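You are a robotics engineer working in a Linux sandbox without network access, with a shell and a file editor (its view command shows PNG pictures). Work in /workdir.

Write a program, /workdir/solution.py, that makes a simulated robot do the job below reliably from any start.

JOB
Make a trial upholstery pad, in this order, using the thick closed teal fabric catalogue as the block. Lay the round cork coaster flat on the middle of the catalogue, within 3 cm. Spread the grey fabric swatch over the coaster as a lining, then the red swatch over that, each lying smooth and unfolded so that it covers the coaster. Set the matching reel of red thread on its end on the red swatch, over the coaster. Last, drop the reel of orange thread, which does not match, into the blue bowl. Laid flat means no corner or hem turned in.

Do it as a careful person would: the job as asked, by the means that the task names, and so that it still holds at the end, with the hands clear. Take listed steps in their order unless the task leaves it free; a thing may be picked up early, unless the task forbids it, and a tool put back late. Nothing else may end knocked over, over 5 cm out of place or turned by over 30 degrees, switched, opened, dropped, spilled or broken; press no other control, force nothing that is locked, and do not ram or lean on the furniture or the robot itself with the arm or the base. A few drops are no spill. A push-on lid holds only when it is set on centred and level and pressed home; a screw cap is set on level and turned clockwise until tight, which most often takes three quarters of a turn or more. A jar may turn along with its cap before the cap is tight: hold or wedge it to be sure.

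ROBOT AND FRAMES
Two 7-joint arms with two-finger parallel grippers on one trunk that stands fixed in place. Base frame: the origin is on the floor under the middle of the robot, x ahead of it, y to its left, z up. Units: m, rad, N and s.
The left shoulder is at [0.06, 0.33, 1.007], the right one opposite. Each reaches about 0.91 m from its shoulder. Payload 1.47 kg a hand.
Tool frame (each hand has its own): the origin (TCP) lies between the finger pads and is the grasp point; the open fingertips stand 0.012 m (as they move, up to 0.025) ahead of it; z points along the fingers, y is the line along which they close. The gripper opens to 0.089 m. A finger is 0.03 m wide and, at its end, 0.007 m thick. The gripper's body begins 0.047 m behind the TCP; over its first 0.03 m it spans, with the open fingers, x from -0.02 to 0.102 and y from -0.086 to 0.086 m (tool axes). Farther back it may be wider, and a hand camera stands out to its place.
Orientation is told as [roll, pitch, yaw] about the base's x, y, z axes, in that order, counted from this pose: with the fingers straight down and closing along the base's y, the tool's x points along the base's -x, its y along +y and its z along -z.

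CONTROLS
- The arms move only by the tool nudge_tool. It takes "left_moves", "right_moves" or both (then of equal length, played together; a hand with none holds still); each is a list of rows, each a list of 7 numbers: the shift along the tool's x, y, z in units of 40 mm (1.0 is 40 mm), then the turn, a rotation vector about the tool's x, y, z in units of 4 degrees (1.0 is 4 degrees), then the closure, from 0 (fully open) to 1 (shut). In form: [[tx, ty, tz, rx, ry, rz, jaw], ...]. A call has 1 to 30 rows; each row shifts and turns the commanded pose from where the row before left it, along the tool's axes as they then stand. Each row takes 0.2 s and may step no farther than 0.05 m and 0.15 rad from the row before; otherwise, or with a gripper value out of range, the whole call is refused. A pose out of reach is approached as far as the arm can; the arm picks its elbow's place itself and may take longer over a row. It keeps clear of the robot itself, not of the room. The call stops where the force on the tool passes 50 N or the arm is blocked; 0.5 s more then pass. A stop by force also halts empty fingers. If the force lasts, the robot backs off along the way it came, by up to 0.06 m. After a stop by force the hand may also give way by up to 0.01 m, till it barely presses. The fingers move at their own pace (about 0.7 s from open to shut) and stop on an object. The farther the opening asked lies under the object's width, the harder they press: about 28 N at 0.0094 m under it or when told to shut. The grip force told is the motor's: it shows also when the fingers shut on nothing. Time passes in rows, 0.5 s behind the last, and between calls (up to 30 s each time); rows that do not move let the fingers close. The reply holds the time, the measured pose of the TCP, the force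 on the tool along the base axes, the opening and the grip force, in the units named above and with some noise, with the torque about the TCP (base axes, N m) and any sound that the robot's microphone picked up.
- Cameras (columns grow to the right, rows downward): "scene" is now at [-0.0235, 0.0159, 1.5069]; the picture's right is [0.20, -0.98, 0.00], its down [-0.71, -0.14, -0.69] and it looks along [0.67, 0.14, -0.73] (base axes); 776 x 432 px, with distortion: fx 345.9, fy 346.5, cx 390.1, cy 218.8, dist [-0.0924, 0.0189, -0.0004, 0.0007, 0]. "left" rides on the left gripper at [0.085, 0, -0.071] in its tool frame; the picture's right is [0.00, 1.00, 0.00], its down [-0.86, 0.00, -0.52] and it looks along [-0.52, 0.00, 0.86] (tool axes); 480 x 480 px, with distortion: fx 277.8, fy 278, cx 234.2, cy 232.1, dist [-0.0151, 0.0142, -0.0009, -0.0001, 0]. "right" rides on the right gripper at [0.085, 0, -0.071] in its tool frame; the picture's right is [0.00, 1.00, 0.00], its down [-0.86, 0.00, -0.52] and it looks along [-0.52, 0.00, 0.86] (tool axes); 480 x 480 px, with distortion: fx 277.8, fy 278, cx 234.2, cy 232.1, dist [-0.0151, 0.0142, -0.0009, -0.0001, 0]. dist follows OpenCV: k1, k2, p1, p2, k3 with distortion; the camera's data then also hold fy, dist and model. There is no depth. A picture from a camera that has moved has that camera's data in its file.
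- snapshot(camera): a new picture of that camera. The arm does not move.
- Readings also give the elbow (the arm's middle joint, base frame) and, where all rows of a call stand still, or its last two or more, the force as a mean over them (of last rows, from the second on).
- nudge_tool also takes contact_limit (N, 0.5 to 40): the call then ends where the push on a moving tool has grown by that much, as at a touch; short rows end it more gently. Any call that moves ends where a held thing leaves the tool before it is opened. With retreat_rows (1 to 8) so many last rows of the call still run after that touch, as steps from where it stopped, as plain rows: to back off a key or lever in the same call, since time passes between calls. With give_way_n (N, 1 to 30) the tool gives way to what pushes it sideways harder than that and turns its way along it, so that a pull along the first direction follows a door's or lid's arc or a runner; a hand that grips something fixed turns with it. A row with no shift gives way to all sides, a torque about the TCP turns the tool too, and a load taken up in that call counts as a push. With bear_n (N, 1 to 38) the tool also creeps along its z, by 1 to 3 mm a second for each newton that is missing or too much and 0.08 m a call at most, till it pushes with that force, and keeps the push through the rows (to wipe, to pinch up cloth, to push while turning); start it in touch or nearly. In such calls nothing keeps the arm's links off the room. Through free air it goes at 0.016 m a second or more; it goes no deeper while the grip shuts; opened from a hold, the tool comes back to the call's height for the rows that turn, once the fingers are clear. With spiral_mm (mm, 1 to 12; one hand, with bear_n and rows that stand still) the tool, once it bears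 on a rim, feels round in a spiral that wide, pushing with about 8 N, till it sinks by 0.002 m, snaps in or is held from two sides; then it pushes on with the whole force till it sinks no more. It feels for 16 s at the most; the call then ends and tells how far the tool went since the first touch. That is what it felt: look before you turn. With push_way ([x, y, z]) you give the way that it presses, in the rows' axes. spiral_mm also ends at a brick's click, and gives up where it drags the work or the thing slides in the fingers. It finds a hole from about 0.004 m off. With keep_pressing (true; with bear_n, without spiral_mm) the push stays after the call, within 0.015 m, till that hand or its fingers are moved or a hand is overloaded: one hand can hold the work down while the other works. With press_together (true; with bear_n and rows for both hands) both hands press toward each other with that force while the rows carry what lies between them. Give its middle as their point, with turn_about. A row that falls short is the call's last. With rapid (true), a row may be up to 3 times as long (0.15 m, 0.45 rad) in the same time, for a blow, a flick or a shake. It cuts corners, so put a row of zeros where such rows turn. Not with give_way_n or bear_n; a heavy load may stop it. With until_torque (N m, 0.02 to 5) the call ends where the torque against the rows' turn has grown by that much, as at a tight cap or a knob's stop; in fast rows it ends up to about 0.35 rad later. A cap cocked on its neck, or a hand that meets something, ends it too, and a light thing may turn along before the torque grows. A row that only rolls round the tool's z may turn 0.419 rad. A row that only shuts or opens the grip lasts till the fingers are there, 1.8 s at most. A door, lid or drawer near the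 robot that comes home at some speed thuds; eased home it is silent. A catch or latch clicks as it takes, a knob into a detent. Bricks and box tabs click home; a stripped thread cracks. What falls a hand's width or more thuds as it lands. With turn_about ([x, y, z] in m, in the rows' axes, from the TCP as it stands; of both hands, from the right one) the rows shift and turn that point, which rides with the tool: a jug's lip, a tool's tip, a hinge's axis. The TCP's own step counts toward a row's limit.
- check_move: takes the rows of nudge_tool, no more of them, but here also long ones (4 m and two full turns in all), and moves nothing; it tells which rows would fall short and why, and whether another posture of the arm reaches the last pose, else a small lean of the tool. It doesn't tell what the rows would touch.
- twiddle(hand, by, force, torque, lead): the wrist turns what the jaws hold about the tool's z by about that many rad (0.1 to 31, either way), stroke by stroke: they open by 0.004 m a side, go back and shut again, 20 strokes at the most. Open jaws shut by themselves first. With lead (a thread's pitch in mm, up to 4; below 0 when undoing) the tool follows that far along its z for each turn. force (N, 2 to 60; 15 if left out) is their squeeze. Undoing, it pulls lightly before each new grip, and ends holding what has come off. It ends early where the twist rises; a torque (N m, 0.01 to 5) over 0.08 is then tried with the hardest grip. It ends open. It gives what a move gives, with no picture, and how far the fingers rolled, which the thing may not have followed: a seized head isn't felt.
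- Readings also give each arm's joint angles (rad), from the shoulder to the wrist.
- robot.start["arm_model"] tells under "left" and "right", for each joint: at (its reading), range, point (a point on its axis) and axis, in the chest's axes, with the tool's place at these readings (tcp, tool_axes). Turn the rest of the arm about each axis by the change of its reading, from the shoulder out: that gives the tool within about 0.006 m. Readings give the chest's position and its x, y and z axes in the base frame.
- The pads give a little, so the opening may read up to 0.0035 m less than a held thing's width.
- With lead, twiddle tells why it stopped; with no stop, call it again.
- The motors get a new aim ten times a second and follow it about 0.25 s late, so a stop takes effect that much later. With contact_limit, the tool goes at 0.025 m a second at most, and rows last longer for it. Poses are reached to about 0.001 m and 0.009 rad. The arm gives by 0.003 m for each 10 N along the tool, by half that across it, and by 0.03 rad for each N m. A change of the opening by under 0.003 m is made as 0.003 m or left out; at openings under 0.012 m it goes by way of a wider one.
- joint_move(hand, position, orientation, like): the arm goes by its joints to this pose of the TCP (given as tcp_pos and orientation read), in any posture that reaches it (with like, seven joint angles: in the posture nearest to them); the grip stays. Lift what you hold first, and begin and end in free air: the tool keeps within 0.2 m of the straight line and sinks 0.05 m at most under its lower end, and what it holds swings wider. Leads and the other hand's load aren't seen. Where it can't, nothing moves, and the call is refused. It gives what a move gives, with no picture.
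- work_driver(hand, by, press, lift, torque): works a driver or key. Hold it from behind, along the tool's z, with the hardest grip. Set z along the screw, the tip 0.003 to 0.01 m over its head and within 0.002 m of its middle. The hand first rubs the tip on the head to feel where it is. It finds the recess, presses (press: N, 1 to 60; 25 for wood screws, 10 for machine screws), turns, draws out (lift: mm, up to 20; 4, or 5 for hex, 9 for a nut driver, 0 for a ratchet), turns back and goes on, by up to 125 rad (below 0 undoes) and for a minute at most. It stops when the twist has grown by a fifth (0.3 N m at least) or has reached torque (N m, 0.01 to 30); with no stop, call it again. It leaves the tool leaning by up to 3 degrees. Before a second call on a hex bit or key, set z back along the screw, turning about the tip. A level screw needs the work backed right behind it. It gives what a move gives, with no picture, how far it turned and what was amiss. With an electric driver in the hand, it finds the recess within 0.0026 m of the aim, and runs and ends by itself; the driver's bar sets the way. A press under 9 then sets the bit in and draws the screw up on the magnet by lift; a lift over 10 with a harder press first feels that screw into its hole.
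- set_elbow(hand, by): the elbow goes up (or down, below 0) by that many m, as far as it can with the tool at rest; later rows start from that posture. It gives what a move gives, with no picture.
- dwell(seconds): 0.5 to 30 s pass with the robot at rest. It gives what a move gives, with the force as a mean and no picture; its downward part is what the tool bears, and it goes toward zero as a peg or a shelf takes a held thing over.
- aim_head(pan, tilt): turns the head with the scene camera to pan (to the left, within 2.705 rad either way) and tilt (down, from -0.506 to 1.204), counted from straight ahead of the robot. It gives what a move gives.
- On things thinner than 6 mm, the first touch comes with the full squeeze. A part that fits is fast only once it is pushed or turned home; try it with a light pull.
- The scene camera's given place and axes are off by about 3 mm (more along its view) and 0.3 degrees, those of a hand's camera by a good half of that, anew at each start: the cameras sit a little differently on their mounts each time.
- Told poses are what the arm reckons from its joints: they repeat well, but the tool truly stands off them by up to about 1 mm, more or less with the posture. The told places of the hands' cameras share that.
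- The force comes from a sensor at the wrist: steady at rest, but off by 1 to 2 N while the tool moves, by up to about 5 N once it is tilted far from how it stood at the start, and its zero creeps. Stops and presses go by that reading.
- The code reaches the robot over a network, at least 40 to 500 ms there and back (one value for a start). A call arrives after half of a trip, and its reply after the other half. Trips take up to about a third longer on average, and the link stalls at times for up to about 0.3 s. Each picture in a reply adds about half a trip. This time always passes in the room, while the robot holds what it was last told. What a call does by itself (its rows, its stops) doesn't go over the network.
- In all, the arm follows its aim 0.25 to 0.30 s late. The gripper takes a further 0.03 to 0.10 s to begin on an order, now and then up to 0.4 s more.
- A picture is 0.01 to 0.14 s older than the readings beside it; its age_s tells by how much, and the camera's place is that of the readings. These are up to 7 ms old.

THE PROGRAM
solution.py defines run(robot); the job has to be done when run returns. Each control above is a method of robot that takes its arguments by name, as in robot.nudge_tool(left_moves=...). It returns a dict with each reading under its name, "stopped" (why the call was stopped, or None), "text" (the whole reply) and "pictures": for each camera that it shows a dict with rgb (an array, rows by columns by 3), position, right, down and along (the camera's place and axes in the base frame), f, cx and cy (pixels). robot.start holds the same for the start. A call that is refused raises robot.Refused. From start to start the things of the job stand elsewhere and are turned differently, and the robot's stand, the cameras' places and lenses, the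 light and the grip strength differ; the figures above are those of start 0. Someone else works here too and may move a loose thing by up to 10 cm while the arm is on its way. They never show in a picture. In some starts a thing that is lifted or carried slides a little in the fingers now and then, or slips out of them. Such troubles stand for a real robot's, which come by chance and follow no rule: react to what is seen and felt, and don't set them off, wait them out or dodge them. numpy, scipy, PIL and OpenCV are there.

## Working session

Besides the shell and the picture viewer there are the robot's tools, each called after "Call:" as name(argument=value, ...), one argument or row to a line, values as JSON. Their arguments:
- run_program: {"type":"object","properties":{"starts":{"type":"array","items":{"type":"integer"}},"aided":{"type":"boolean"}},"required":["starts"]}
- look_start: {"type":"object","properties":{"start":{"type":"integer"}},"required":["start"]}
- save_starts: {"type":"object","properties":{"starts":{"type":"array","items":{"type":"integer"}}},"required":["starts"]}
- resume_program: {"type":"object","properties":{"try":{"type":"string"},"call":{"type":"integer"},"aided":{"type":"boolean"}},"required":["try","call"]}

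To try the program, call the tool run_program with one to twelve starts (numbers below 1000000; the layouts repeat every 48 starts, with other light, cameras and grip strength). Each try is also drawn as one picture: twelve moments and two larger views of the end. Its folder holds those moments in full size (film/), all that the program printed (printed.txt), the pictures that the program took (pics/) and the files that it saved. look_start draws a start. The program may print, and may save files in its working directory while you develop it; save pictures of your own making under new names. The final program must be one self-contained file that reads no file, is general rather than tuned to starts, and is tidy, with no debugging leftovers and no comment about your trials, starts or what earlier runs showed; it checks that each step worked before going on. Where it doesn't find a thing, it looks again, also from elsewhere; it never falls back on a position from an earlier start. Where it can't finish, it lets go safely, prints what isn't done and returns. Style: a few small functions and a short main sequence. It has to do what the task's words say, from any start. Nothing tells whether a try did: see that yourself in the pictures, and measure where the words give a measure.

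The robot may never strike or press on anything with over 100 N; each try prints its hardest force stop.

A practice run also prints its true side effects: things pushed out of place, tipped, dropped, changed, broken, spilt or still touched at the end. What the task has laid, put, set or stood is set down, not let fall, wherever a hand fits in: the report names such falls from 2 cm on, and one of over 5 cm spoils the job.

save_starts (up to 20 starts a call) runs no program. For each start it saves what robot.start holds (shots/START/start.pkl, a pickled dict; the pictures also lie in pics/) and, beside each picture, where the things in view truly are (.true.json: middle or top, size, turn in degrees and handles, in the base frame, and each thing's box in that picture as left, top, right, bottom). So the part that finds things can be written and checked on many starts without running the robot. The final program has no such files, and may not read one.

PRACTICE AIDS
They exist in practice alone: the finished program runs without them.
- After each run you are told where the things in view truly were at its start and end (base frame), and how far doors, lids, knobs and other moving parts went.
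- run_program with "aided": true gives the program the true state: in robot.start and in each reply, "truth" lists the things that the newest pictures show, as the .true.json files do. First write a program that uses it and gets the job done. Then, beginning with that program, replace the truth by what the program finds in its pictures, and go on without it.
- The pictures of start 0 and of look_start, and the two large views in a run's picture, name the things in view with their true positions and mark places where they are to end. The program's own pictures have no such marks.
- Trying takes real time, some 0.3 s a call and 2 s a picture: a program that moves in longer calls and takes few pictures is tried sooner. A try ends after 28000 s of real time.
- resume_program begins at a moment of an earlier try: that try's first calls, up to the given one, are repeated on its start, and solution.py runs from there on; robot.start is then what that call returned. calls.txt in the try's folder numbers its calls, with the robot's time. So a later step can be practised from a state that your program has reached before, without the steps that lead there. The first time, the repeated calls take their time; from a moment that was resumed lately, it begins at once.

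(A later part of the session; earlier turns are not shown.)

View /workdir/view/t.jpg

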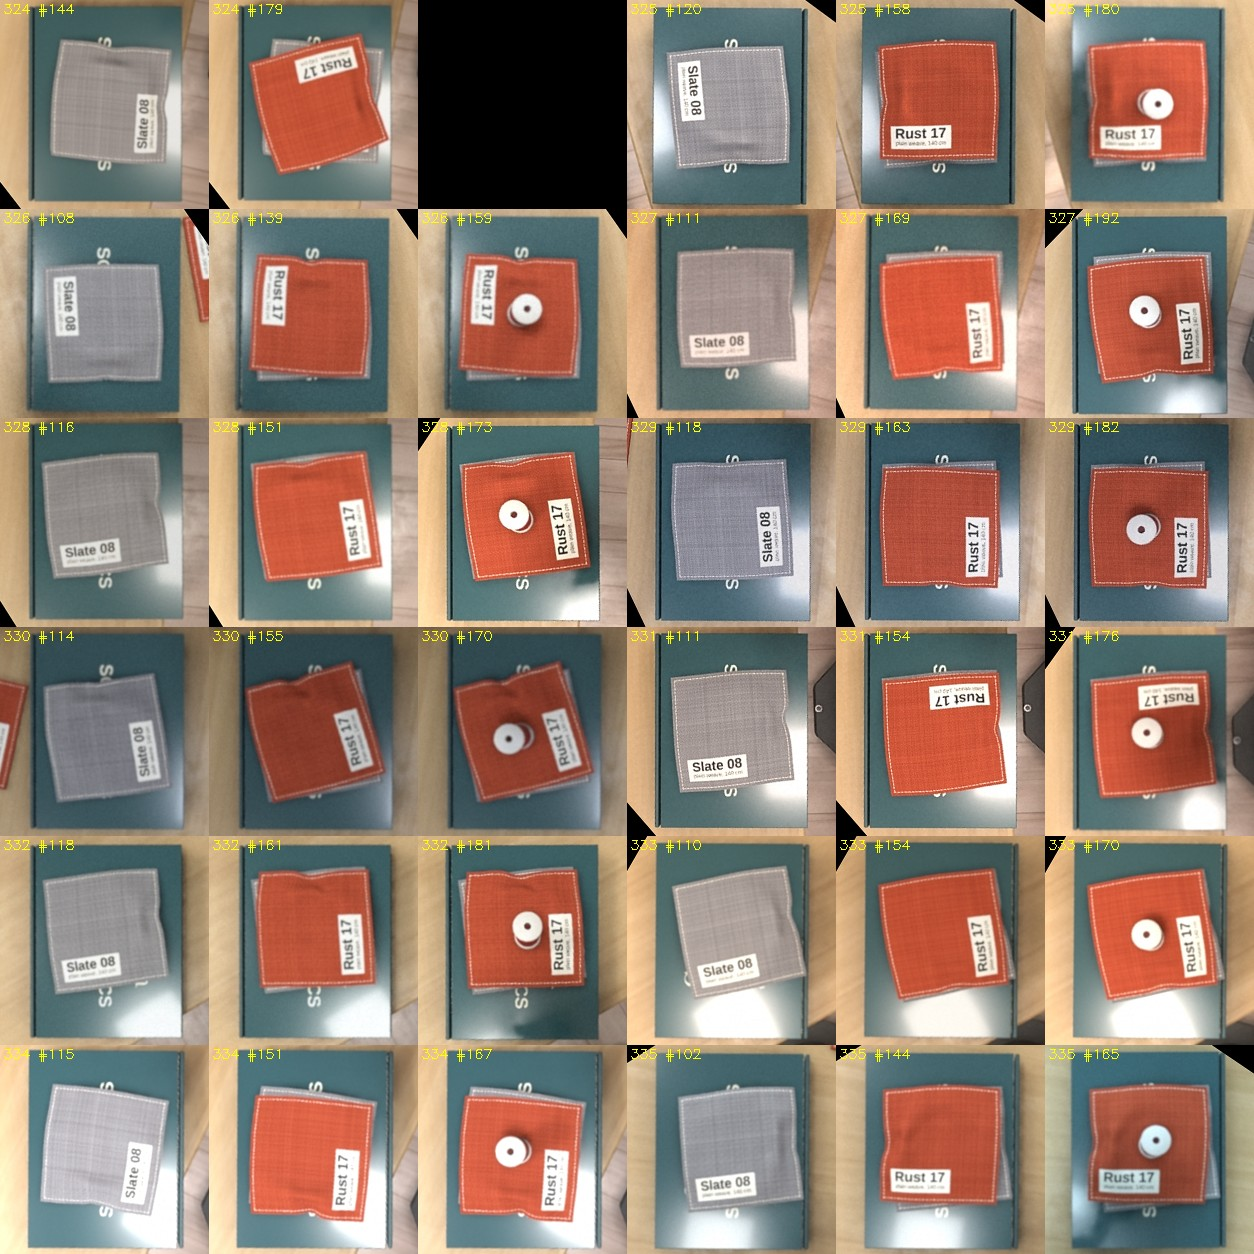

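Call:
run_program(
  starts=[336,337,338,339,340,341,342,343,344,345,346,347],
  aided=false,
)

```text
start 336: the program ran to its end; ended at 320 s after 180 calls; force stops 0; side effects: none; picture: runs/099_start336/film.png
truly, at the start (base frame, m): coaster middle [0.641, 0.383, 0.753], turned 28.0 degrees; fabric catalogue middle [0.59, 0.103, 0.764], turned -160.0 degrees; fabric swatch middle [0.796, 0.089, 0.751], its own corners [[0.729, 0.153, 0.751], [0.733, 0.024, 0.751], [0.862, 0.026, 0.751], [0.858, 0.155, 0.751]], 100% lying open; coaster top [0.641, 0.383, 0.756], turned 28.0 degrees; fabric swatch middle [0.796, -0.071, 0.751], its own corners [[0.734, -0.003, 0.752], [0.728, -0.132, 0.751], [0.857, -0.139, 0.751], [0.863, -0.01, 0.751]], 100% lying open; thread spool middle [0.696, -0.119, 0.771], turned 113.0 degrees; thread spool middle [0.68, -0.194, 0.771], turned -163.0 degrees; slop bowl middle [0.54, -0.319, 0.793], turned -142.0 degrees; fabric catalogue cover middle [0.591, 0.1, 0.776], turned to -0.0 degrees (shut 0.0, open 178.0)
truly, at the end (base frame, m): fabric catalogue middle [0.59, 0.103, 0.764], turned -160.0 degrees; fabric swatch middle [0.59, 0.109, 0.783], its own corners [[0.503, 0.137, 0.779], [0.563, 0.023, 0.779], [0.677, 0.082, 0.779], [0.615, 0.195, 0.779]], 100% lying open; coaster top [0.59, 0.106, 0.784], turned 61.0 degrees; fabric swatch middle [0.587, 0.11, 0.785], its own corners [[0.5, 0.139, 0.781], [0.559, 0.024, 0.78], [0.674, 0.083, 0.781], [0.611, 0.196, 0.78]], 100% lying open; thread spool middle [0.588, 0.109, 0.808], turned 137.0 degrees; thread spool middle [0.543, -0.317, 0.777], turned -153.0 degrees; slop bowl middle [0.54, -0.319, 0.793], turned -142.0 degrees
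truly, parts that move: fabric catalogue cover turns from 0 (shut) to 178 (open) degrees: -0 at the start, -0 to -0 on the way, -0 at the end; sewing drawer slides from 0 (shut) to 320 (open) mm: 0 at the start, 0 to 0 on the way, 0 at the end; sticky lint roll turns from 0 (shut) to 360 (open) degrees: -0 at the start, -0 to -0 on the way, -0 at the end; dial turns from 0 (shut) to 355 (open) degrees: 0 at the start, 0 to 0 on the way, 0 at the end

start 337: the program ran to its end; ended at 432 s after 226 calls; force stops 0; side effects: none; picture: runs/099_start337/film.png
truly, at the start (base frame, m): coaster middle [0.464, 0.333, 0.753], turned 51.0 degrees; fabric catalogue middle [0.509, 0.041, 0.764], turned 4.0 degrees; fabric swatch middle [0.746, 0.089, 0.751], its own corners [[0.679, 0.153, 0.751], [0.683, 0.024, 0.751], [0.812, 0.026, 0.751], [0.808, 0.155, 0.751]], 100% lying open; coaster top [0.464, 0.333, 0.756], turned 51.0 degrees; fabric swatch middle [0.746, -0.071, 0.751], its own corners [[0.684, -0.002, 0.752], [0.678, -0.132, 0.751], [0.807, -0.139, 0.751], [0.813, -0.009, 0.751]], 100% lying open; thread spool middle [0.623, -0.195, 0.771], turned -170.0 degrees; thread spool middle [0.48, -0.146, 0.771], turned 84.0 degrees; slop bowl middle [0.451, -0.433, 0.793], turned -170.0 degrees; fabric catalogue cover middle [0.509, 0.044, 0.776], turned to -0.0 degrees (shut 0.0, open 178.0)
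truly, at the end (base frame, m): fabric catalogue middle [0.509, 0.041, 0.764], turned 4.0 degrees; fabric swatch middle [0.506, 0.043, 0.783], its own corners [[0.427, 0.088, 0.779], [0.462, -0.036, 0.779], [0.586, -0.001, 0.779], [0.545, 0.122, 0.779]], 100% lying open; coaster top [0.508, 0.04, 0.784], turned 96.0 degrees; fabric swatch middle [0.504, 0.046, 0.785], its own corners [[0.442, 0.112, 0.779], [0.44, -0.017, 0.779], [0.569, -0.018, 0.78], [0.565, 0.111, 0.779]], 100% lying open; thread spool middle [0.509, 0.04, 0.808], turned -130.0 degrees; thread spool middle [0.451, -0.436, 0.777], turned 9.0 degrees; slop bowl middle [0.451, -0.433, 0.793], turned -170.0 degrees
truly, parts that move: fabric catalogue cover turns from 0 (shut) to 178 (open) degrees: -0 at the start, -0 to -0 on the way, -0 at the end; sewing drawer slides from 0 (shut) to 320 (open) mm: 0 at the start, 0 to 0 on the way, 0 at the end; sticky lint roll turns from 0 (shut) to 360 (open) degrees: -0 at the start, -0 to -0 on the way, -0 at the end; dial turns from 0 (shut) to 355 (open) degrees: 0 at the start, 0 to 0 on the way, 0 at the end; linen drawer slides from 0 (shut) to 320 (open) mm: 0 at the start, 0 to 0 on the way, 0 at the end

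start 338: the program ran to its end; ended at 298 s after 163 calls; force stops 0; side effects: none; picture: runs/099_start338/film.png
truly, at the start (base frame, m): coaster middle [0.544, 0.41, 0.753], turned -28.0 degrees; fabric catalogue middle [0.658, 0.021, 0.764], turned -91.0 degrees; fabric swatch middle [0.846, 0.139, 0.751], its own corners [[0.779, 0.203, 0.751], [0.783, 0.074, 0.751], [0.912, 0.076, 0.751], [0.908, 0.205, 0.751]], 100% lying open; coaster top [0.544, 0.41, 0.756], turned -28.0 degrees; fabric swatch middle [0.846, -0.021, 0.751], its own corners [[0.784, 0.048, 0.752], [0.778, -0.082, 0.751], [0.907, -0.089, 0.751], [0.913, 0.041, 0.751]], 100% lying open; thread spool middle [0.576, -0.253, 0.771], turned -138.0 degrees; thread spool middle [0.655, -0.287, 0.771], turned -177.0 degrees; slop bowl middle [0.619, -0.493, 0.793], turned -159.0 degrees
truly, at the end (base frame, m): fabric catalogue middle [0.658, 0.021, 0.764], turned -91.0 degrees; fabric swatch middle [0.663, 0.018, 0.783], its own corners [[0.599, 0.082, 0.779], [0.601, -0.047, 0.779], [0.729, -0.044, 0.779], [0.723, 0.085, 0.779]], 100% lying open; coaster top [0.659, 0.019, 0.784], turned 7.0 degrees; fabric swatch middle [0.66, 0.014, 0.786], its own corners [[0.595, 0.078, 0.78], [0.6, -0.051, 0.781], [0.722, -0.05, 0.78], [0.722, 0.079, 0.781]], 100% lying open; thread spool middle [0.66, 0.017, 0.808], turned -118.0 degrees; thread spool middle [0.619, -0.494, 0.777], turned 161.0 degrees; slop bowl middle [0.619, -0.493, 0.793], turned -159.0 degrees
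truly, parts that move: fabric catalogue cover turns from 0 (shut) to 178 (open) degrees: -0 at the start, -0 to -0 on the way, -0 at the end; sewing drawer slides from 0 (shut) to 320 (open) mm: 0 at the start, 0 to 0 on the way, 0 at the end; sticky lint roll turns from 0 (shut) to 360 (open) degrees: -0 at the start, -0 to -0 on the way, -0 at the end; dial turns from 0 (shut) to 355 (open) degrees: 0 at the start, 0 to 0 on the way, 0 at the end; linen drawer slides from 0 (shut) to 320 (open) mm: 0 at the start, 0 to 0 on the way, 0 at the end; iron heat dial turns from 0 (shut) to 270 (open) degrees: 0 at the start, 0 to 0 on the way, 0 at the end

start 339: the program ran to its end; ended at 297 s after 157 calls; force stops 0; side effects: none; picture: runs/099_start339/film.png
truly, at the start (base frame, m): coaster middle [0.552, 0.323, 0.753], turned 71.0 degrees; fabric catalogue middle [0.547, 0.047, 0.764], turned 124.0 degrees; fabric swatch middle [0.796, 0.139, 0.751], its own corners [[0.729, 0.203, 0.751], [0.733, 0.074, 0.751], [0.862, 0.076, 0.751], [0.858, 0.205, 0.751]], 100% lying open; coaster top [0.552, 0.323, 0.756], turned 71.0 degrees; fabric swatch middle [0.796, -0.021, 0.751], its own corners [[0.734, 0.047, 0.752], [0.728, -0.082, 0.751], [0.857, -0.089, 0.751], [0.863, 0.04, 0.751]], 100% lying open; thread spool middle [0.459, -0.324, 0.771], turned -14.0 degrees; thread spool middle [0.652, -0.207, 0.771], turned 132.0 degrees; slop bowl middle [0.615, -0.463, 0.793], turned -83.0 degrees; fabric catalogue cover middle [0.544, 0.045, 0.776], turned to -0.0 degrees (shut 0.0, open 178.0)
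truly, at the end (base frame, m): fabric catalogue middle [0.547, 0.047, 0.764], turned 124.0 degrees; fabric swatch middle [0.546, 0.037, 0.783], its own corners [[0.551, 0.129, 0.779], [0.457, 0.041, 0.779], [0.539, -0.053, 0.779], [0.636, 0.032, 0.779]], 100% lying open; coaster top [0.549, 0.041, 0.784], turned 98.0 degrees; fabric swatch middle [0.547, 0.044, 0.785], its own corners [[0.459, 0.065, 0.779], [0.527, -0.044, 0.781], [0.636, 0.026, 0.781], [0.561, 0.132, 0.779]], 100% lying open; thread spool middle [0.546, 0.04, 0.808], turned 38.0 degrees; thread spool middle [0.616, -0.462, 0.777], turned 122.0 degrees; slop bowl middle [0.615, -0.463, 0.793], turned -83.0 degrees
truly, parts that move: fabric catalogue cover turns from 0 (shut) to 178 (open) degrees: -0 at the start, -0 to -0 on the way, -0 at the end; sewing drawer slides from 0 (shut) to 320 (open) mm: 0 at the start, 0 to 0 on the way, 0 at the end; sticky lint roll turns from 0 (shut) to 360 (open) degrees: -0 at the start, -0 to -0 on the way, -0 at the end; dial turns from 0 (shut) to 355 (open) degrees: 0 at the start, 0 to 0 on the way, 0 at the end; linen drawer slides from 0 (shut) to 320 (open) mm: 0 at the start, 0 to 0 on the way, 0 at the end; iron heat dial turns from 0 (shut) to 270 (open) degrees: 0 at the start, 0 to 0 on the way, 0 at the end

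start 340: the program ran to its end; ended at 377 s after 213 calls; force stops 0; side effects: none; picture: runs/099_start340/film.png
truly, at the start (base frame, m): coaster middle [0.559, 0.408, 0.753], turned -94.0 degrees; fabric catalogue middle [0.505, 0.144, 0.764], turned -76.0 degrees; fabric swatch middle [0.746, 0.039, 0.751], its own corners [[0.679, 0.103, 0.751], [0.683, -0.026, 0.751], [0.812, -0.024, 0.751], [0.808, 0.105, 0.751]], 100% lying open; coaster top [0.559, 0.408, 0.756], turned -94.0 degrees; fabric swatch middle [0.746, -0.121, 0.751], its own corners [[0.684, -0.053, 0.752], [0.678, -0.182, 0.751], [0.807, -0.189, 0.751], [0.813, -0.06, 0.751]], 100% lying open; thread spool middle [0.541, -0.255, 0.771], turned 114.0 degrees; thread spool middle [0.426, -0.358, 0.771], turned 81.0 degrees; slop bowl middle [0.469, -0.495, 0.793], turned 80.0 degrees; fabric catalogue cover middle [0.508, 0.144, 0.776], turned to -0.0 degrees (shut 0.0, open 178.0)
truly, at the end (base frame, m): fabric catalogue middle [0.505, 0.144, 0.764], turned -76.0 degrees; fabric swatch middle [0.509, 0.146, 0.783], its own corners [[0.429, 0.189, 0.779], [0.467, 0.066, 0.779], [0.59, 0.104, 0.779], [0.549, 0.226, 0.779]], 100% lying open; coaster top [0.507, 0.14, 0.784], turned -64.0 degrees; fabric swatch middle [0.509, 0.143, 0.785], its own corners [[0.425, 0.178, 0.78], [0.477, 0.059, 0.78], [0.594, 0.111, 0.78], [0.539, 0.228, 0.781]], 100% lying open; thread spool middle [0.504, 0.142, 0.808], turned -126.0 degrees; thread spool middle [0.468, -0.492, 0.777], turned 95.0 degrees; slop bowl middle [0.469, -0.495, 0.793], turned 80.0 degrees
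truly, parts that move: fabric catalogue cover turns from 0 (shut) to 178 (open) degrees: -0 at the start, -0 to -0 on the way, -0 at the end; sewing drawer slides from 0 (shut) to 320 (open) mm: 0 at the start, 0 to 0 on the way, 0 at the end; sticky lint roll turns from 0 (shut) to 360 (open) degrees: -0 at the start, -0 to -0 on the way, -0 at the end; dial turns from 0 (shut) to 355 (open) degrees: 0 at the start, 0 to 0 on the way, 0 at the end; linen drawer slides from 0 (shut) to 320 (open) mm: 0 at the start, 0 to 0 on the way, 0 at the end

start 341: the program ran to its end; ended at 273 s after 149 calls; force stops 0; side effects: none; picture: runs/099_start341/film.png
truly, at the start (base frame, m): coaster middle [0.643, 0.293, 0.753], turned -49.0 degrees; fabric catalogue middle [0.581, -0.08, 0.764], turned -64.0 degrees; fabric swatch middle [0.846, 0.039, 0.751], its own corners [[0.779, 0.103, 0.751], [0.783, -0.026, 0.751], [0.912, -0.024, 0.751], [0.908, 0.105, 0.751]], 100% lying open; coaster top [0.643, 0.293, 0.756], turned -49.0 degrees; fabric swatch middle [0.846, -0.121, 0.751], its own corners [[0.784, -0.053, 0.752], [0.778, -0.182, 0.751], [0.907, -0.189, 0.751], [0.913, -0.06, 0.751]], 100% lying open; thread spool middle [0.746, -0.205, 0.771], turned -121.0 degrees; thread spool middle [0.64, -0.358, 0.771], turned 117.0 degrees; slop bowl middle [0.558, -0.515, 0.793], turned 97.0 degrees; fabric catalogue cover middle [0.584, -0.078, 0.776], turned to -0.0 degrees (shut 0.0, open 178.0)
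truly, at the end (base frame, m): fabric catalogue middle [0.581, -0.08, 0.764], turned -64.0 degrees; fabric swatch middle [0.586, -0.081, 0.783], its own corners [[0.626, 0.001, 0.779], [0.504, -0.043, 0.779], [0.549, -0.164, 0.779], [0.668, -0.114, 0.779]], 100% lying open; coaster top [0.585, -0.083, 0.784], turned -28.0 degrees; fabric swatch middle [0.581, -0.074, 0.785], its own corners [[0.496, -0.04, 0.779], [0.549, -0.158, 0.781], [0.666, -0.105, 0.78], [0.607, 0.009, 0.779]], 100% lying open; thread spool middle [0.584, -0.081, 0.808], turned -108.0 degrees; thread spool middle [0.558, -0.515, 0.777], turned 95.0 degrees; slop bowl middle [0.558, -0.515, 0.793], turned 97.0 degrees
truly, parts that move: fabric catalogue cover turns from 0 (shut) to 178 (open) degrees: -0 at the start, -0 to -0 on the way, -0 at the end; sewing drawer slides from 0 (shut) to 320 (open) mm: 0 at the start, 0 to 0 on the way, 0 at the end; sticky lint roll turns from 0 (shut) to 360 (open) degrees: -0 at the start, -0 to -0 on the way, -0 at the end; dial turns from 0 (shut) to 355 (open) degrees: 0 at the start, 0 to 0 on the way, 0 at the end; linen drawer slides from 0 (shut) to 320 (open) mm: 0 at the start, 0 to 0 on the way, 0 at the end

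start 342: the program ran to its end; ended at 326 s after 162 calls; force stops 0; side effects: none; picture: runs/099_start342/film.png
truly, at the start (base frame, m): coaster middle [0.623, 0.451, 0.753], turned -83.0 degrees; fabric catalogue middle [0.555, 0.243, 0.764], turned 77.0 degrees; fabric swatch middle [0.796, 0.089, 0.751], its own corners [[0.729, 0.153, 0.751], [0.733, 0.024, 0.751], [0.862, 0.026, 0.751], [0.858, 0.155, 0.751]], 100% lying open; coaster top [0.623, 0.451, 0.756], turned -83.0 degrees; fabric swatch middle [0.796, -0.071, 0.751], its own corners [[0.734, -0.003, 0.752], [0.728, -0.132, 0.751], [0.857, -0.139, 0.751], [0.863, -0.01, 0.751]], 100% lying open; thread spool middle [0.704, -0.253, 0.771], turned -29.0 degrees; thread spool middle [0.464, -0.158, 0.771], turned -93.0 degrees; slop bowl middle [0.592, -0.487, 0.793], turned 132.0 degrees
truly, at the end (base frame, m): fabric catalogue middle [0.555, 0.243, 0.764], turned 77.0 degrees; fabric swatch middle [0.563, 0.227, 0.783], its own corners [[0.5, 0.294, 0.779], [0.499, 0.165, 0.779], [0.623, 0.16, 0.779], [0.628, 0.289, 0.779]], 100% lying open; coaster top [0.56, 0.235, 0.784], turned -65.0 degrees; fabric swatch middle [0.563, 0.235, 0.785], its own corners [[0.486, 0.186, 0.78], [0.611, 0.158, 0.781], [0.639, 0.284, 0.779], [0.512, 0.308, 0.779]], 100% lying open; thread spool middle [0.562, 0.234, 0.808], turned 12.0 degrees; thread spool middle [0.592, -0.487, 0.777], turned -133.0 degrees; slop bowl middle [0.592, -0.487, 0.793], turned 132.0 degrees
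truly, parts that move: fabric catalogue cover turns from 0 (shut) to 178 (open) degrees: -0 at the start, -0 to -0 on the way, -0 at the end; sewing drawer slides from 0 (shut) to 320 (open) mm: 0 at the start, 0 to 0 on the way, 0 at the end; sticky lint roll turns from 0 (shut) to 360 (open) degrees: -0 at the start, -0 to -0 on the way, -0 at the end; dial turns from 0 (shut) to 355 (open) degrees: 0 at the start, 0 to 0 on the way, 0 at the end; linen drawer slides from 0 (shut) to 320 (open) mm: 0 at the start, 0 to 0 on the way, 0 at the end

start 343: the program ran to its end; ended at 376 s after 159 calls; force stops 0; side effects: none; picture: runs/099_start343/film.png
truly, at the start (base frame, m): coaster middle [0.663, 0.301, 0.753], turned 46.0 degrees; fabric catalogue middle [0.571, -0.091, 0.764], turned -91.0 degrees; fabric swatch middle [0.846, 0.089, 0.751], its own corners [[0.779, 0.153, 0.751], [0.783, 0.024, 0.751], [0.912, 0.026, 0.751], [0.908, 0.155, 0.751]], 100% lying open; coaster top [0.663, 0.301, 0.756], turned 46.0 degrees; fabric swatch middle [0.846, -0.071, 0.751], its own corners [[0.784, -0.003, 0.752], [0.778, -0.132, 0.751], [0.907, -0.139, 0.751], [0.913, -0.01, 0.751]], 100% lying open; thread spool middle [0.586, -0.368, 0.771], turned -175.0 degrees; thread spool middle [0.697, -0.107, 0.771], turned -76.0 degrees; slop bowl middle [0.594, -0.496, 0.793], turned -147.0 degrees; fabric catalogue cover middle [0.575, -0.091, 0.776], turned to -0.0 degrees (shut 0.0, open 178.0)
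truly, at the end (base frame, m): fabric catalogue middle [0.571, -0.091, 0.764], turned -91.0 degrees; fabric swatch middle [0.572, -0.09, 0.783], its own corners [[0.513, -0.02, 0.779], [0.503, -0.149, 0.779], [0.631, -0.159, 0.779], [0.638, -0.031, 0.779]], 100% lying open; coaster top [0.574, -0.093, 0.784], turned 80.0 degrees; fabric swatch middle [0.57, -0.094, 0.785], its own corners [[0.5, -0.035, 0.779], [0.514, -0.163, 0.779], [0.637, -0.153, 0.78], [0.627, -0.024, 0.78]], 100% lying open; thread spool middle [0.572, -0.094, 0.808], turned -116.0 degrees; thread spool middle [0.592, -0.496, 0.777], turned -98.0 degrees; slop bowl middle [0.594, -0.496, 0.793], turned -147.0 degrees
truly, parts that move: fabric catalogue cover turns from 0 (shut) to 178 (open) degrees: -0 at the start, -0 to -0 on the way, -0 at the end; sewing drawer slides from 0 (shut) to 320 (open) mm: 0 at the start, 0 to 0 on the way, 0 at the end; sticky lint roll turns from 0 (shut) to 360 (open) degrees: -0 at the start, -0 to -0 on the way, -0 at the end; dial turns from 0 (shut) to 355 (open) degrees: 0 at the start, 0 to 0 on the way, 0 at the end; linen drawer slides from 0 (shut) to 320 (open) mm: 0 at the start, 0 to 0 on the way, 0 at the end

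start 344: the program ran to its end; ended at 412 s after 213 calls; force stops 0; side effects: none; picture: runs/099_start344/film.png
truly, at the start (base frame, m): coaster middle [0.705, 0.432, 0.753], turned -30.0 degrees; fabric catalogue middle [0.637, 0.142, 0.764], turned -95.0 degrees; fabric swatch middle [0.846, 0.089, 0.751], its own corners [[0.779, 0.153, 0.751], [0.783, 0.024, 0.751], [0.912, 0.026, 0.751], [0.908, 0.155, 0.751]], 100% lying open; coaster top [0.705, 0.432, 0.756], turned -30.0 degrees; fabric swatch middle [0.846, -0.071, 0.751], its own corners [[0.784, -0.002, 0.752], [0.778, -0.132, 0.751], [0.907, -0.139, 0.751], [0.913, -0.009, 0.751]], 100% lying open; thread spool middle [0.535, -0.229, 0.771], turned -139.0 degrees; thread spool middle [0.582, -0.13, 0.771], turned 29.0 degrees; slop bowl middle [0.665, -0.297, 0.793], turned -169.0 degrees
truly, at the end (base frame, m): fabric catalogue middle [0.637, 0.142, 0.764], turned -95.0 degrees; fabric swatch middle [0.644, 0.145, 0.783], its own corners [[0.584, 0.213, 0.779], [0.578, 0.083, 0.779], [0.707, 0.079, 0.779], [0.705, 0.209, 0.779]], 100% lying open; coaster top [0.642, 0.139, 0.784], turned 9.0 degrees; fabric swatch middle [0.647, 0.144, 0.785], its own corners [[0.588, 0.074, 0.78], [0.716, 0.088, 0.78], [0.707, 0.212, 0.781], [0.579, 0.203, 0.78]], 100% lying open; thread spool middle [0.641, 0.14, 0.808], turned -122.0 degrees; thread spool middle [0.663, -0.299, 0.777], turned 14.0 degrees; slop bowl middle [0.665, -0.297, 0.793], turned -169.0 degrees
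truly, parts that move: fabric catalogue cover turns from 0 (shut) to 178 (open) degrees: -0 at the start, -0 to -0 on the way, -0 at the end; sewing drawer slides from 0 (shut) to 320 (open) mm: 0 at the start, 0 to 0 on the way, 0 at the end; sticky lint roll turns from 0 (shut) to 360 (open) degrees: -0 at the start, -0 to -0 on the way, -0 at the end; dial turns from 0 (shut) to 355 (open) degrees: 0 at the start, 0 to 0 on the way, 0 at the end

start 345: the program ran to its end; ended at 327 s after 165 calls; force stops 0; side effects: none; picture: runs/099_start345/film.png
truly, at the start (base frame, m): coaster middle [0.472, 0.295, 0.753], turned 172.0 degrees; fabric catalogue middle [0.483, 0.025, 0.764], turned 79.0 degrees; fabric swatch middle [0.746, 0.089, 0.751], its own corners [[0.679, 0.153, 0.751], [0.683, 0.024, 0.751], [0.812, 0.026, 0.751], [0.808, 0.155, 0.751]], 100% lying open; coaster top [0.472, 0.295, 0.756], turned 172.0 degrees; fabric swatch middle [0.746, -0.071, 0.751], its own corners [[0.684, -0.003, 0.752], [0.678, -0.132, 0.751], [0.807, -0.139, 0.751], [0.813, -0.01, 0.751]], 100% lying open; thread spool middle [0.638, -0.241, 0.771], turned -56.0 degrees; thread spool middle [0.542, -0.157, 0.771], turned 52.0 degrees; slop bowl middle [0.463, -0.338, 0.793], turned -171.0 degrees; fabric catalogue cover middle [0.48, 0.025, 0.776], turned to -0.0 degrees (shut 0.0, open 178.0); spare sofa leg middle [0.75, -0.26, 0.879], turned -86.0 degrees; spare corner block middle [0.75, -0.26, 0.769], turned -86.0 degrees
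truly, at the end (base frame, m): fabric catalogue middle [0.483, 0.025, 0.764], turned 79.0 degrees; fabric swatch middle [0.485, 0.021, 0.783], its own corners [[0.42, 0.086, 0.779], [0.422, -0.043, 0.779], [0.548, -0.044, 0.779], [0.548, 0.085, 0.779]], 100% lying open; coaster top [0.486, 0.025, 0.784], turned -172.0 degrees; fabric swatch middle [0.483, 0.028, 0.785], its own corners [[0.412, -0.03, 0.78], [0.54, -0.042, 0.781], [0.552, 0.087, 0.78], [0.423, 0.094, 0.78]], 100% lying open; thread spool middle [0.483, 0.028, 0.808], turned -9.0 degrees; thread spool middle [0.462, -0.335, 0.777], turned 59.0 degrees; slop bowl middle [0.463, -0.338, 0.793], turned -171.0 degrees
truly, parts that move: fabric catalogue cover turns from 0 (shut) to 178 (open) degrees: -0 at the start, -0 to -0 on the way, -0 at the end; sewing drawer slides from 0 (shut) to 320 (open) mm: 0 at the start, 0 to 0 on the way, 0 at the end; sticky lint roll turns from 0 (shut) to 360 (open) degrees: -0 at the start, -0 to -0 on the way, -0 at the end; dial turns from 0 (shut) to 355 (open) degrees: 0 at the start, 0 to 0 on the way, 0 at the end

start 346: the program ran to its end; ended at 303 s after 174 calls; force stops 0; side effects: none; picture: runs/099_start346/film.png
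truly, at the start (base frame, m): coaster middle [0.711, 0.282, 0.753], turned -87.0 degrees; fabric catalogue middle [0.595, 0.049, 0.764], turned -90.0 degrees; fabric swatch middle [0.846, 0.089, 0.751], its own corners [[0.779, 0.153, 0.751], [0.783, 0.024, 0.751], [0.912, 0.026, 0.751], [0.908, 0.155, 0.751]], 100% lying open; coaster top [0.711, 0.282, 0.756], turned -87.0 degrees; fabric swatch middle [0.846, -0.071, 0.751], its own corners [[0.784, -0.003, 0.752], [0.778, -0.132, 0.751], [0.907, -0.139, 0.751], [0.913, -0.01, 0.751]], 100% lying open; thread spool middle [0.505, -0.251, 0.771], turned -31.0 degrees; thread spool middle [0.554, -0.311, 0.771], turned -132.0 degrees; slop bowl middle [0.608, -0.479, 0.793], turned 131.0 degrees; fabric catalogue cover middle [0.598, 0.049, 0.776], turned to -0.0 degrees (shut 0.0, open 178.0)
truly, at the end (base frame, m): fabric catalogue middle [0.595, 0.049, 0.764], turned -90.0 degrees; fabric swatch middle [0.6, 0.042, 0.783], its own corners [[0.541, 0.11, 0.779], [0.533, -0.019, 0.779], [0.663, -0.024, 0.779], [0.659, 0.106, 0.779]], 99% lying open; coaster top [0.599, 0.041, 0.784], turned -65.0 degrees; fabric swatch middle [0.602, 0.04, 0.786], its own corners [[0.527, 0.092, 0.779], [0.555, -0.034, 0.78], [0.672, -0.014, 0.779], [0.652, 0.113, 0.78]], 99% lying open; thread spool middle [0.599, 0.043, 0.808], turned -8.0 degrees; thread spool middle [0.609, -0.48, 0.777], turned -152.0 degrees; slop bowl middle [0.608, -0.479, 0.793], turned 131.0 degrees
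truly, parts that move: fabric catalogue cover turns from 0 (shut) to 178 (open) degrees: -0 at the start, -0 to -0 on the way, -0 at the end; sewing drawer slides from 0 (shut) to 320 (open) mm: 0 at the start, 0 to 0 on the way, 0 at the end; sticky lint roll turns from 0 (shut) to 360 (open) degrees: -0 at the start, -0 to -0 on the way, -0 at the end; dial turns from 0 (shut) to 355 (open) degrees: 0 at the start, 0 to 0 on the way, 0 at the end; linen drawer slides from 0 (shut) to 320 (open) mm: 0 at the start, 0 to 0 on the way, 0 at the end

start 347: the program ran to its end; ended at 312 s after 164 calls; force stops 0; side effects: none; picture: runs/099_start347/film.png
truly, at the start (base frame, m): coaster middle [0.66, 0.389, 0.753], turned 87.0 degrees; fabric catalogue middle [0.575, -0.053, 0.764], turned -176.0 degrees; fabric swatch middle [0.846, 0.039, 0.751], its own corners [[0.779, 0.103, 0.751], [0.783, -0.026, 0.751], [0.912, -0.024, 0.751], [0.908, 0.105, 0.751]], 100% lying open; coaster top [0.66, 0.389, 0.756], turned 87.0 degrees; fabric swatch middle [0.846, -0.121, 0.751], its own corners [[0.784, -0.053, 0.752], [0.778, -0.182, 0.751], [0.907, -0.189, 0.751], [0.913, -0.06, 0.751]], 100% lying open; thread spool middle [0.619, -0.298, 0.771], turned -30.0 degrees; thread spool middle [0.72, -0.382, 0.771], turned -88.0 degrees; slop bowl middle [0.58, -0.426, 0.793], turned 27.0 degrees; fabric catalogue cover middle [0.575, -0.056, 0.776], turned to -0.0 degrees (shut 0.0, open 178.0)
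truly, at the end (base frame, m): fabric catalogue middle [0.575, -0.053, 0.764], turned -176.0 degrees; fabric swatch middle [0.577, -0.054, 0.783], its own corners [[0.514, 0.012, 0.779], [0.513, -0.118, 0.779], [0.642, -0.118, 0.779], [0.638, 0.011, 0.779]], 100% lying open; coaster top [0.576, -0.053, 0.784], turned 109.0 degrees; fabric swatch middle [0.571, -0.05, 0.786], its own corners [[0.499, -0.105, 0.779], [0.627, -0.12, 0.781], [0.641, 0.008, 0.78], [0.512, 0.016, 0.78]], 100% lying open; thread spool middle [0.578, -0.054, 0.808], turned 56.0 degrees; thread spool middle [0.581, -0.426, 0.777], turned -20.0 degrees; slop bowl middle [0.58, -0.426, 0.793], turned 27.0 degrees
truly, parts that move: fabric catalogue cover turns from 0 (shut) to 178 (open) degrees: -0 at the start, -0 to -0 on the way, -0 at the end; sewing drawer slides from 0 (shut) to 320 (open) mm: 0 at the start, 0 to 0 on the way, 0 at the end; sticky lint roll turns from 0 (shut) to 360 (open) degrees: -0 at the start, -0 to -0 on the way, -0 at the end; dial turns from 0 (shut) to 355 (open) degrees: 0 at the start, 0 to 0 on the way, 0 at the end; linen drawer slides from 0 (shut) to 320 (open) mm: 0 at the start, 0 to 0 on the way, 0 at the end
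```

```bash
cd /workdir && cat runs/099_*/printed.txt; python3 tools/pads.py 099
```

```text
(no output)
```

View /workdir/view/t.jpg

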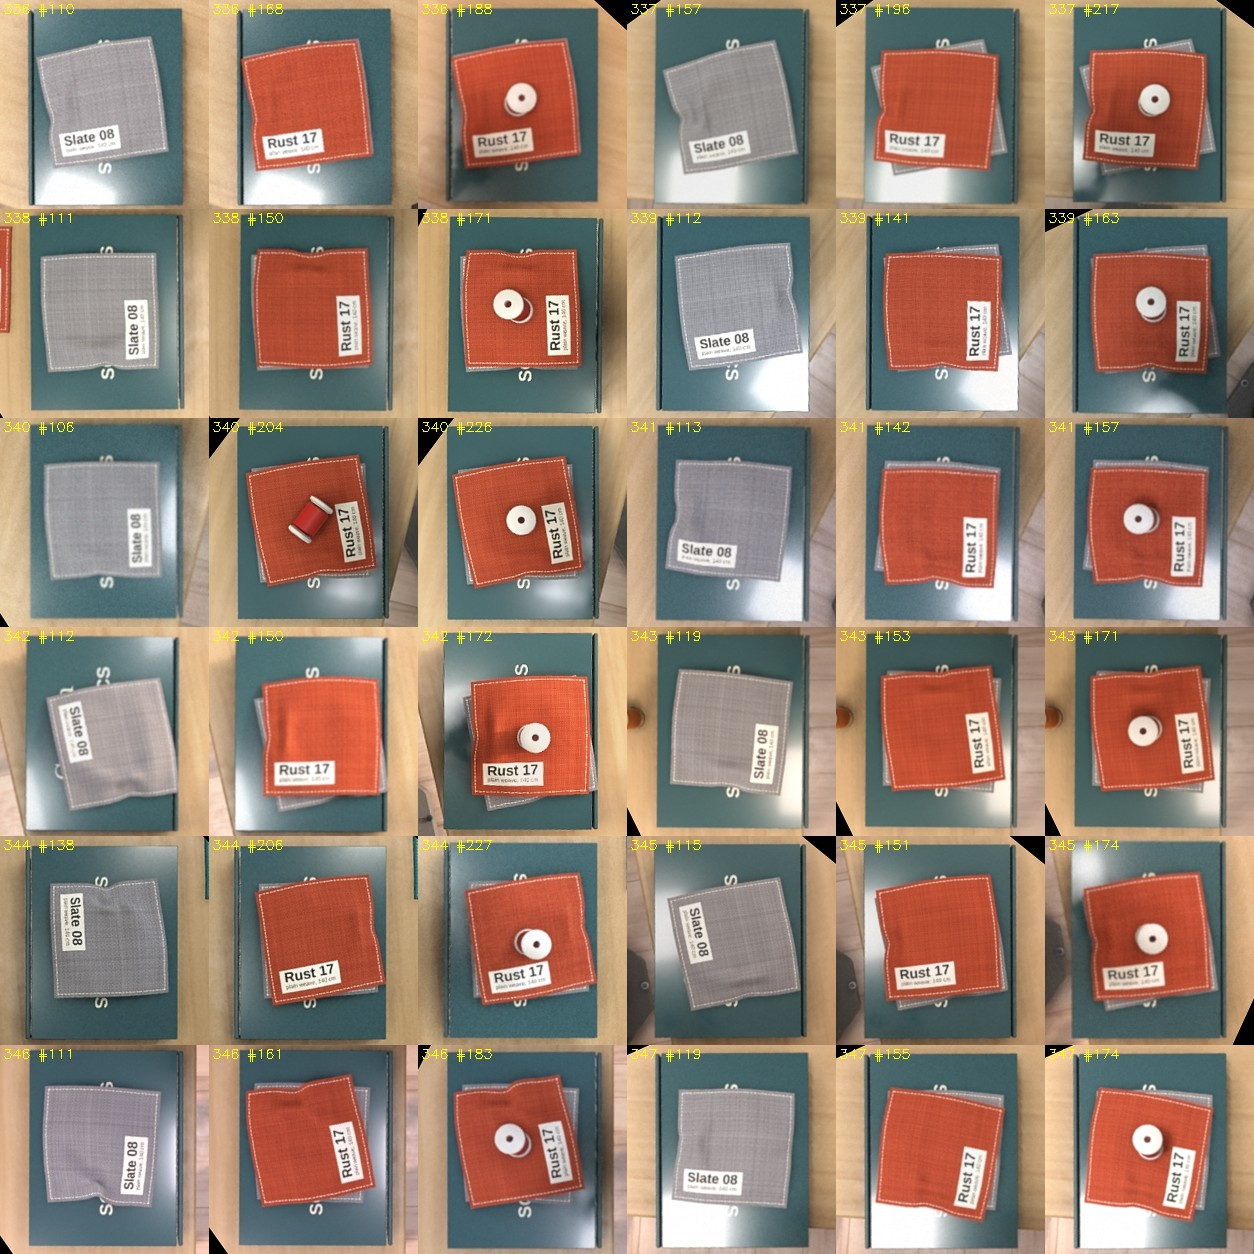

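```bash
cd /workdir && md5sum solution.py && wc -l solution.py && ls | head -50 && ls -d */099* 2>/dev/null; ls tries 2>/dev/null | tail -30
```

```text
603505424d381aa5aec88fcb7fc49e75  solution.py
1207 solution.py
build.sh
dev
pics
runs
shots
solution.py
src
start0
tools
view
runs/099_start336
runs/099_start337
runs/099_start338
runs/099_start339
runs/099_start340
runs/099_start341
runs/099_start342
runs/099_start343
runs/099_start344
runs/099_start345
runs/099_start346
runs/099_start347
```

```bash
cd /workdir && cat tools/strip.py && cat tools/pads.py && cat tools/story.sh
```

```text
"""strip.py RUN from to [cols] [size]: the program's own pictures in order"""
import sys,glob,os,cv2,numpy as np
r,a,b=sys.argv[1],int(sys.argv[2]),int(sys.argv[3]); cols=int(sys.argv[4]) if len(sys.argv)>4 else 8; sz=int(sys.argv[5]) if len(sys.argv)>5 else 165
T=[]
for f in sorted(glob.glob(f'/workdir/runs/{r}/pics/*.png')):
    n=int(os.path.basename(f)[:3])
    if a<=n<=b:
        im=cv2.resize(cv2.imread(f),(sz,sz),interpolation=cv2.INTER_AREA); cv2.putText(im,os.path.basename(f)[:5],(2,12),0,0.42,(0,255,255),1); T.append(im)
while len(T)%cols: T.append(np.zeros((sz,sz,3),np.uint8))
cv2.imwrite(sys.argv[6] if len(sys.argv)>6 else '/workdir/view/t.jpg',np.vstack([np.hstack(T[i:i+cols]) for i in range(0,len(T),cols)]),[1,88])
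"""pads.py RUNPREFIX: top-down crops of the pad (last lining, last red swatch, red reel) and of the bowl from a run's own pictures"""
import sys,json,os; sys.path.insert(0,'/workdir/tools')
from lib import *
import cv2
tiles=[]
for r in runs(*sys.argv[1:]):
    best={}
    for f in sorted(glob.glob(f'/workdir/runs/{r}/pics/*.json')):
        if 'scene' in f or os.path.basename(f).startswith('000'): continue
        p=json.load(open(f)); 
        if not os.path.exists(f[:-5]+'.png'): continue
        p={k:(np.array(v) if isinstance(v,list) else v) for k,v in p.items()}; p['rgb']=cv2.imread(f[:-5]+'.png')[...,::-1]
        if p['position'][2]<0.98: continue
        v=S.View(p,np.array([0.18,-0.3,5.1]),0.0888); eye=p['position']; d=p['along']*np.cos(0.27)-p['down']*np.sin(0.27)
        spot=eye+d*(0.75-eye[2])/d[2]
        n=int(os.path.basename(f)[:3])
        b=v.find(S.CATALOGUE,spot,0.06)
        if not b: continue
        mid=S.at_height(b.at,0.783)
        g,red,w=v.share('grey',mid,0.045),v.share('red',mid,0.045),v.find(S.RED_END,S.at_height(mid,0.786),0.02)
        kind='reel' if w else 'red' if red>0.5 else 'grey' if g>0.5 else None
        if not kind: continue
        x,y=S.grid(0.115,0.115/104); c,s=np.cos(b.turn),np.sin(b.turn)
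        px=v.pixels(mid+np.dstack([-(x*c-y*s),-(x*s+y*c),0*x]))
        im=cv2.remap(np.ascontiguousarray(p['rgb'][...,::-1]),px,None,cv2.INTER_CUBIC)
        cv2.putText(im,f"{r[-3:]} #{n}",(3,13),0,0.45,(0,255,255),1)
        best[kind]=im
    tiles+=[best.get(k,np.zeros((209,209,3),np.uint8)) for k in ('grey','red','reel')]
while len(tiles)%6: tiles.append(np.zeros((209,209,3),np.uint8))
cv2.imwrite('/workdir/view/t.jpg',np.vstack([np.hstack(tiles[i:i+6]) for i in range(0,len(tiles),6)]),[1,90])
#!/bin/bash
# story.sh RUN [from-call] [lines]
grep "CORNERS\|TAKE\|SEE\|>>\|<<\|!!\|VERD" /workdir/runs/$1/log.txt | grep -v "SEE catal\|>> lies_open" | uniq | awk -v f=${2:-0} '{n=substr($0,2,3)+0; if(n>=f) print}' | sed -E 's/^\[ *([0-9]+) +[0-9.]+\]/\1/; s/ F \[.*!!/ !!/; s/centre=//; s/lies_open=/o/; s/top_z=/t/' | cut -c1-135 | head -${3:-60}
```

```bash
cd /workdir && ls runs/099_start340 runs/099_start340/pics | head -130 | tr '\n' ' '; echo; cat runs/099_start340/printed.txt | head -20; wc -l runs/099_start340/calls.txt; tail -100 runs/099_start340/calls.txt | cut -c1-150
```

```text
runs/099_start340: calls.txt film film.png pics printed.txt solution.py  runs/099_start340/pics: 000_left.json 000_left.png 000_right.json 000_right.png 000_scene.json 000_scene.png 006_scene.json 006_scene.png 010_left.json 010_left.png 012_left.json 012_left.png 014_left.json 014_left.png 017_left.json 017_left.png 019_left.json 019_left.png 021_left.json 021_left.png 027_left.json 027_left.png 033_left.json 033_left.png 035_left.json 035_left.png 046_left.json 046_left.png 058_left.json 058_left.png 060_left.json 060_left.png 063_left.json 063_left.png 065_left.json 065_left.png 072_left.json 072_left.png 077_left.json 077_left.png 081_left.json 081_left.png 094_left.json 094_left.png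 096_left.json 096_left.png 104_right.json 104_right.png 106_right.json 106_right.png 108_right.json 108_right.png 118_right.json 118_right.png 123_right.json 123_right.png 126_right.json 126_right.png 131_right.json 131_right.png 145_left.json 145_left.png 147_left.json 147_left.png 154_right.json 154_right.png 157_right.json 157_right.png 171_left.json 171_left.png 174_left.json 174_left.png 178_scene.json 178_scene.png 181_left.json 181_left.png 183_left.json 183_left.png 185_left.json 185_left.png 188_left.json 188_left.png 195_left.json 195_left.png 204_left.json 204_left.png 206_left.json 206_left.png 209_left.json 209_left.png 217_left.json 217_left.png 226_left.json 226_left.png 232_right.json 232_right.png 234_right.json 234_right.png 240_right.json 240_right.png 247_right.json 247_right.png 
213 runs/099_start340/calls.txt
114 197.0 s nudge_tool
115 199.7 s joint_move
116 202.5 s joint_move
117 205.1 s joint_move
118 206.1 s nudge_tool
119 206.1 s snapshot
120 207.5 s nudge_tool
121 207.6 s snapshot
122 209.4 s nudge_tool
123 211.8 s joint_move
124 214.6 s joint_move
125 217.3 s joint_move
126 219.7 s nudge_tool
127 219.7 s snapshot
128 223.2 s nudge_tool
129 223.3 s snapshot
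130 224.5 s nudge_tool
131 226.8 s nudge_tool
132 227.8 s nudge_tool
133 228.8 s nudge_tool
134 234.7 s nudge_tool
135 236.1 s nudge_tool
136 238.0 s nudge_tool
137 239.9 s nudge_tool
138 242.4 s joint_move
139 245.0 s joint_move
140 247.5 s joint_move
141 248.4 s nudge_tool
142 248.5 s snapshot
143 252.1 s nudge_tool
144 252.1 s snapshot
145 254.5 s nudge_tool
146 258.0 s joint_move
147 259.1 s aim_head
148 259.1 s snapshot
149 263.8 s joint_move
150 265.0 s nudge_tool
151 265.0 s snapshot
152 267.0 s nudge_tool
153 267.1 s snapshot
154 271.1 s nudge_tool
155 271.1 s snapshot
156 275.6 s nudge_tool
157 275.6 s snapshot
158 279.7 s nudge_tool
159 280.8 s nudge_tool
160 283.4 s nudge_tool
161 284.4 s nudge_tool
162 285.8 s nudge_tool
163 290.1 s nudge_tool
164 290.1 s snapshot
165 291.1 s nudge_tool
166 293.3 s nudge_tool
167 294.7 s nudge_tool
168 296.7 s nudge_tool
169 298.4 s nudge_tool
170 301.9 s joint_move
171 302.9 s nudge_tool
172 303.0 s snapshot
173 305.2 s nudge_tool
174 305.3 s snapshot
175 309.5 s nudge_tool
176 309.6 s snapshot
177 312.2 s nudge_tool
178 313.3 s nudge_tool
179 315.7 s nudge_tool
180 316.7 s nudge_tool
181 317.7 s nudge_tool
182 324.3 s nudge_tool
183 325.3 s nudge_tool
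184 325.3 s snapshot
185 326.3 s nudge_tool
186 328.5 s nudge_tool
187 329.9 s nudge_tool
188 332.7 s nudge_tool
189 335.2 s nudge_tool
190 339.6 s joint_move
191 340.6 s nudge_tool
192 340.7 s snapshot
193 342.4 s nudge_tool
194 344.8 s joint_move
195 347.4 s joint_move
196 348.4 s nudge_tool
197 348.5 s snapshot
198 351.5 s nudge_tool
199 351.5 s snapshot
200 352.8 s nudge_tool
201 355.2 s nudge_tool
202 356.1 s nudge_tool
203 357.1 s nudge_tool
204 362.3 s nudge_tool
205 362.4 s snapshot
206 363.3 s nudge_tool
207 367.9 s nudge_tool
208 369.2 s nudge_tool
209 371.4 s nudge_tool
210 373.0 s nudge_tool
211 373.1 s snapshot
212 374.2 s nudge_tool
213 376.9 s joint_move
```

```bash
cd /workdir && for r in runs/098_* runs/099_*; do echo "$r calls $(wc -l < $r/calls.txt) printed: $(cat $r/printed.txt | tr '\n' '|' | cut -c1-200)"; done
```

```text
runs/098_start324 calls 189 printed: 
runs/098_start325 calls 171 printed: 
runs/098_start326 calls 148 printed: 
runs/098_start327 calls 184 printed: 
runs/098_start328 calls 163 printed: 
runs/098_start329 calls 169 printed: 
runs/098_start330 calls 157 printed: 
runs/098_start331 calls 168 printed: 
runs/098_start332 calls 174 printed: 
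runs/098_start333 calls 161 printed: 
runs/098_start334 calls 161 printed: 
runs/098_start335 calls 158 printed: 
runs/099_start336 calls 180 printed: 
runs/099_start337 calls 226 printed: 
runs/099_start338 calls 163 printed: 
runs/099_start339 calls 157 printed: 
runs/099_start340 calls 213 printed: 
runs/099_start341 calls 149 printed: 
runs/099_start342 calls 162 printed: 
runs/099_start343 calls 159 printed: 
runs/099_start344 calls 213 printed: 
runs/099_start345 calls 165 printed: 
runs/099_start346 calls 174 printed: 
runs/099_start347 calls 164 printed: 
```

```bash
cd /workdir && python3 tools/strip.py 099_start340 181 247 5 260
```

```text
(no output)
```

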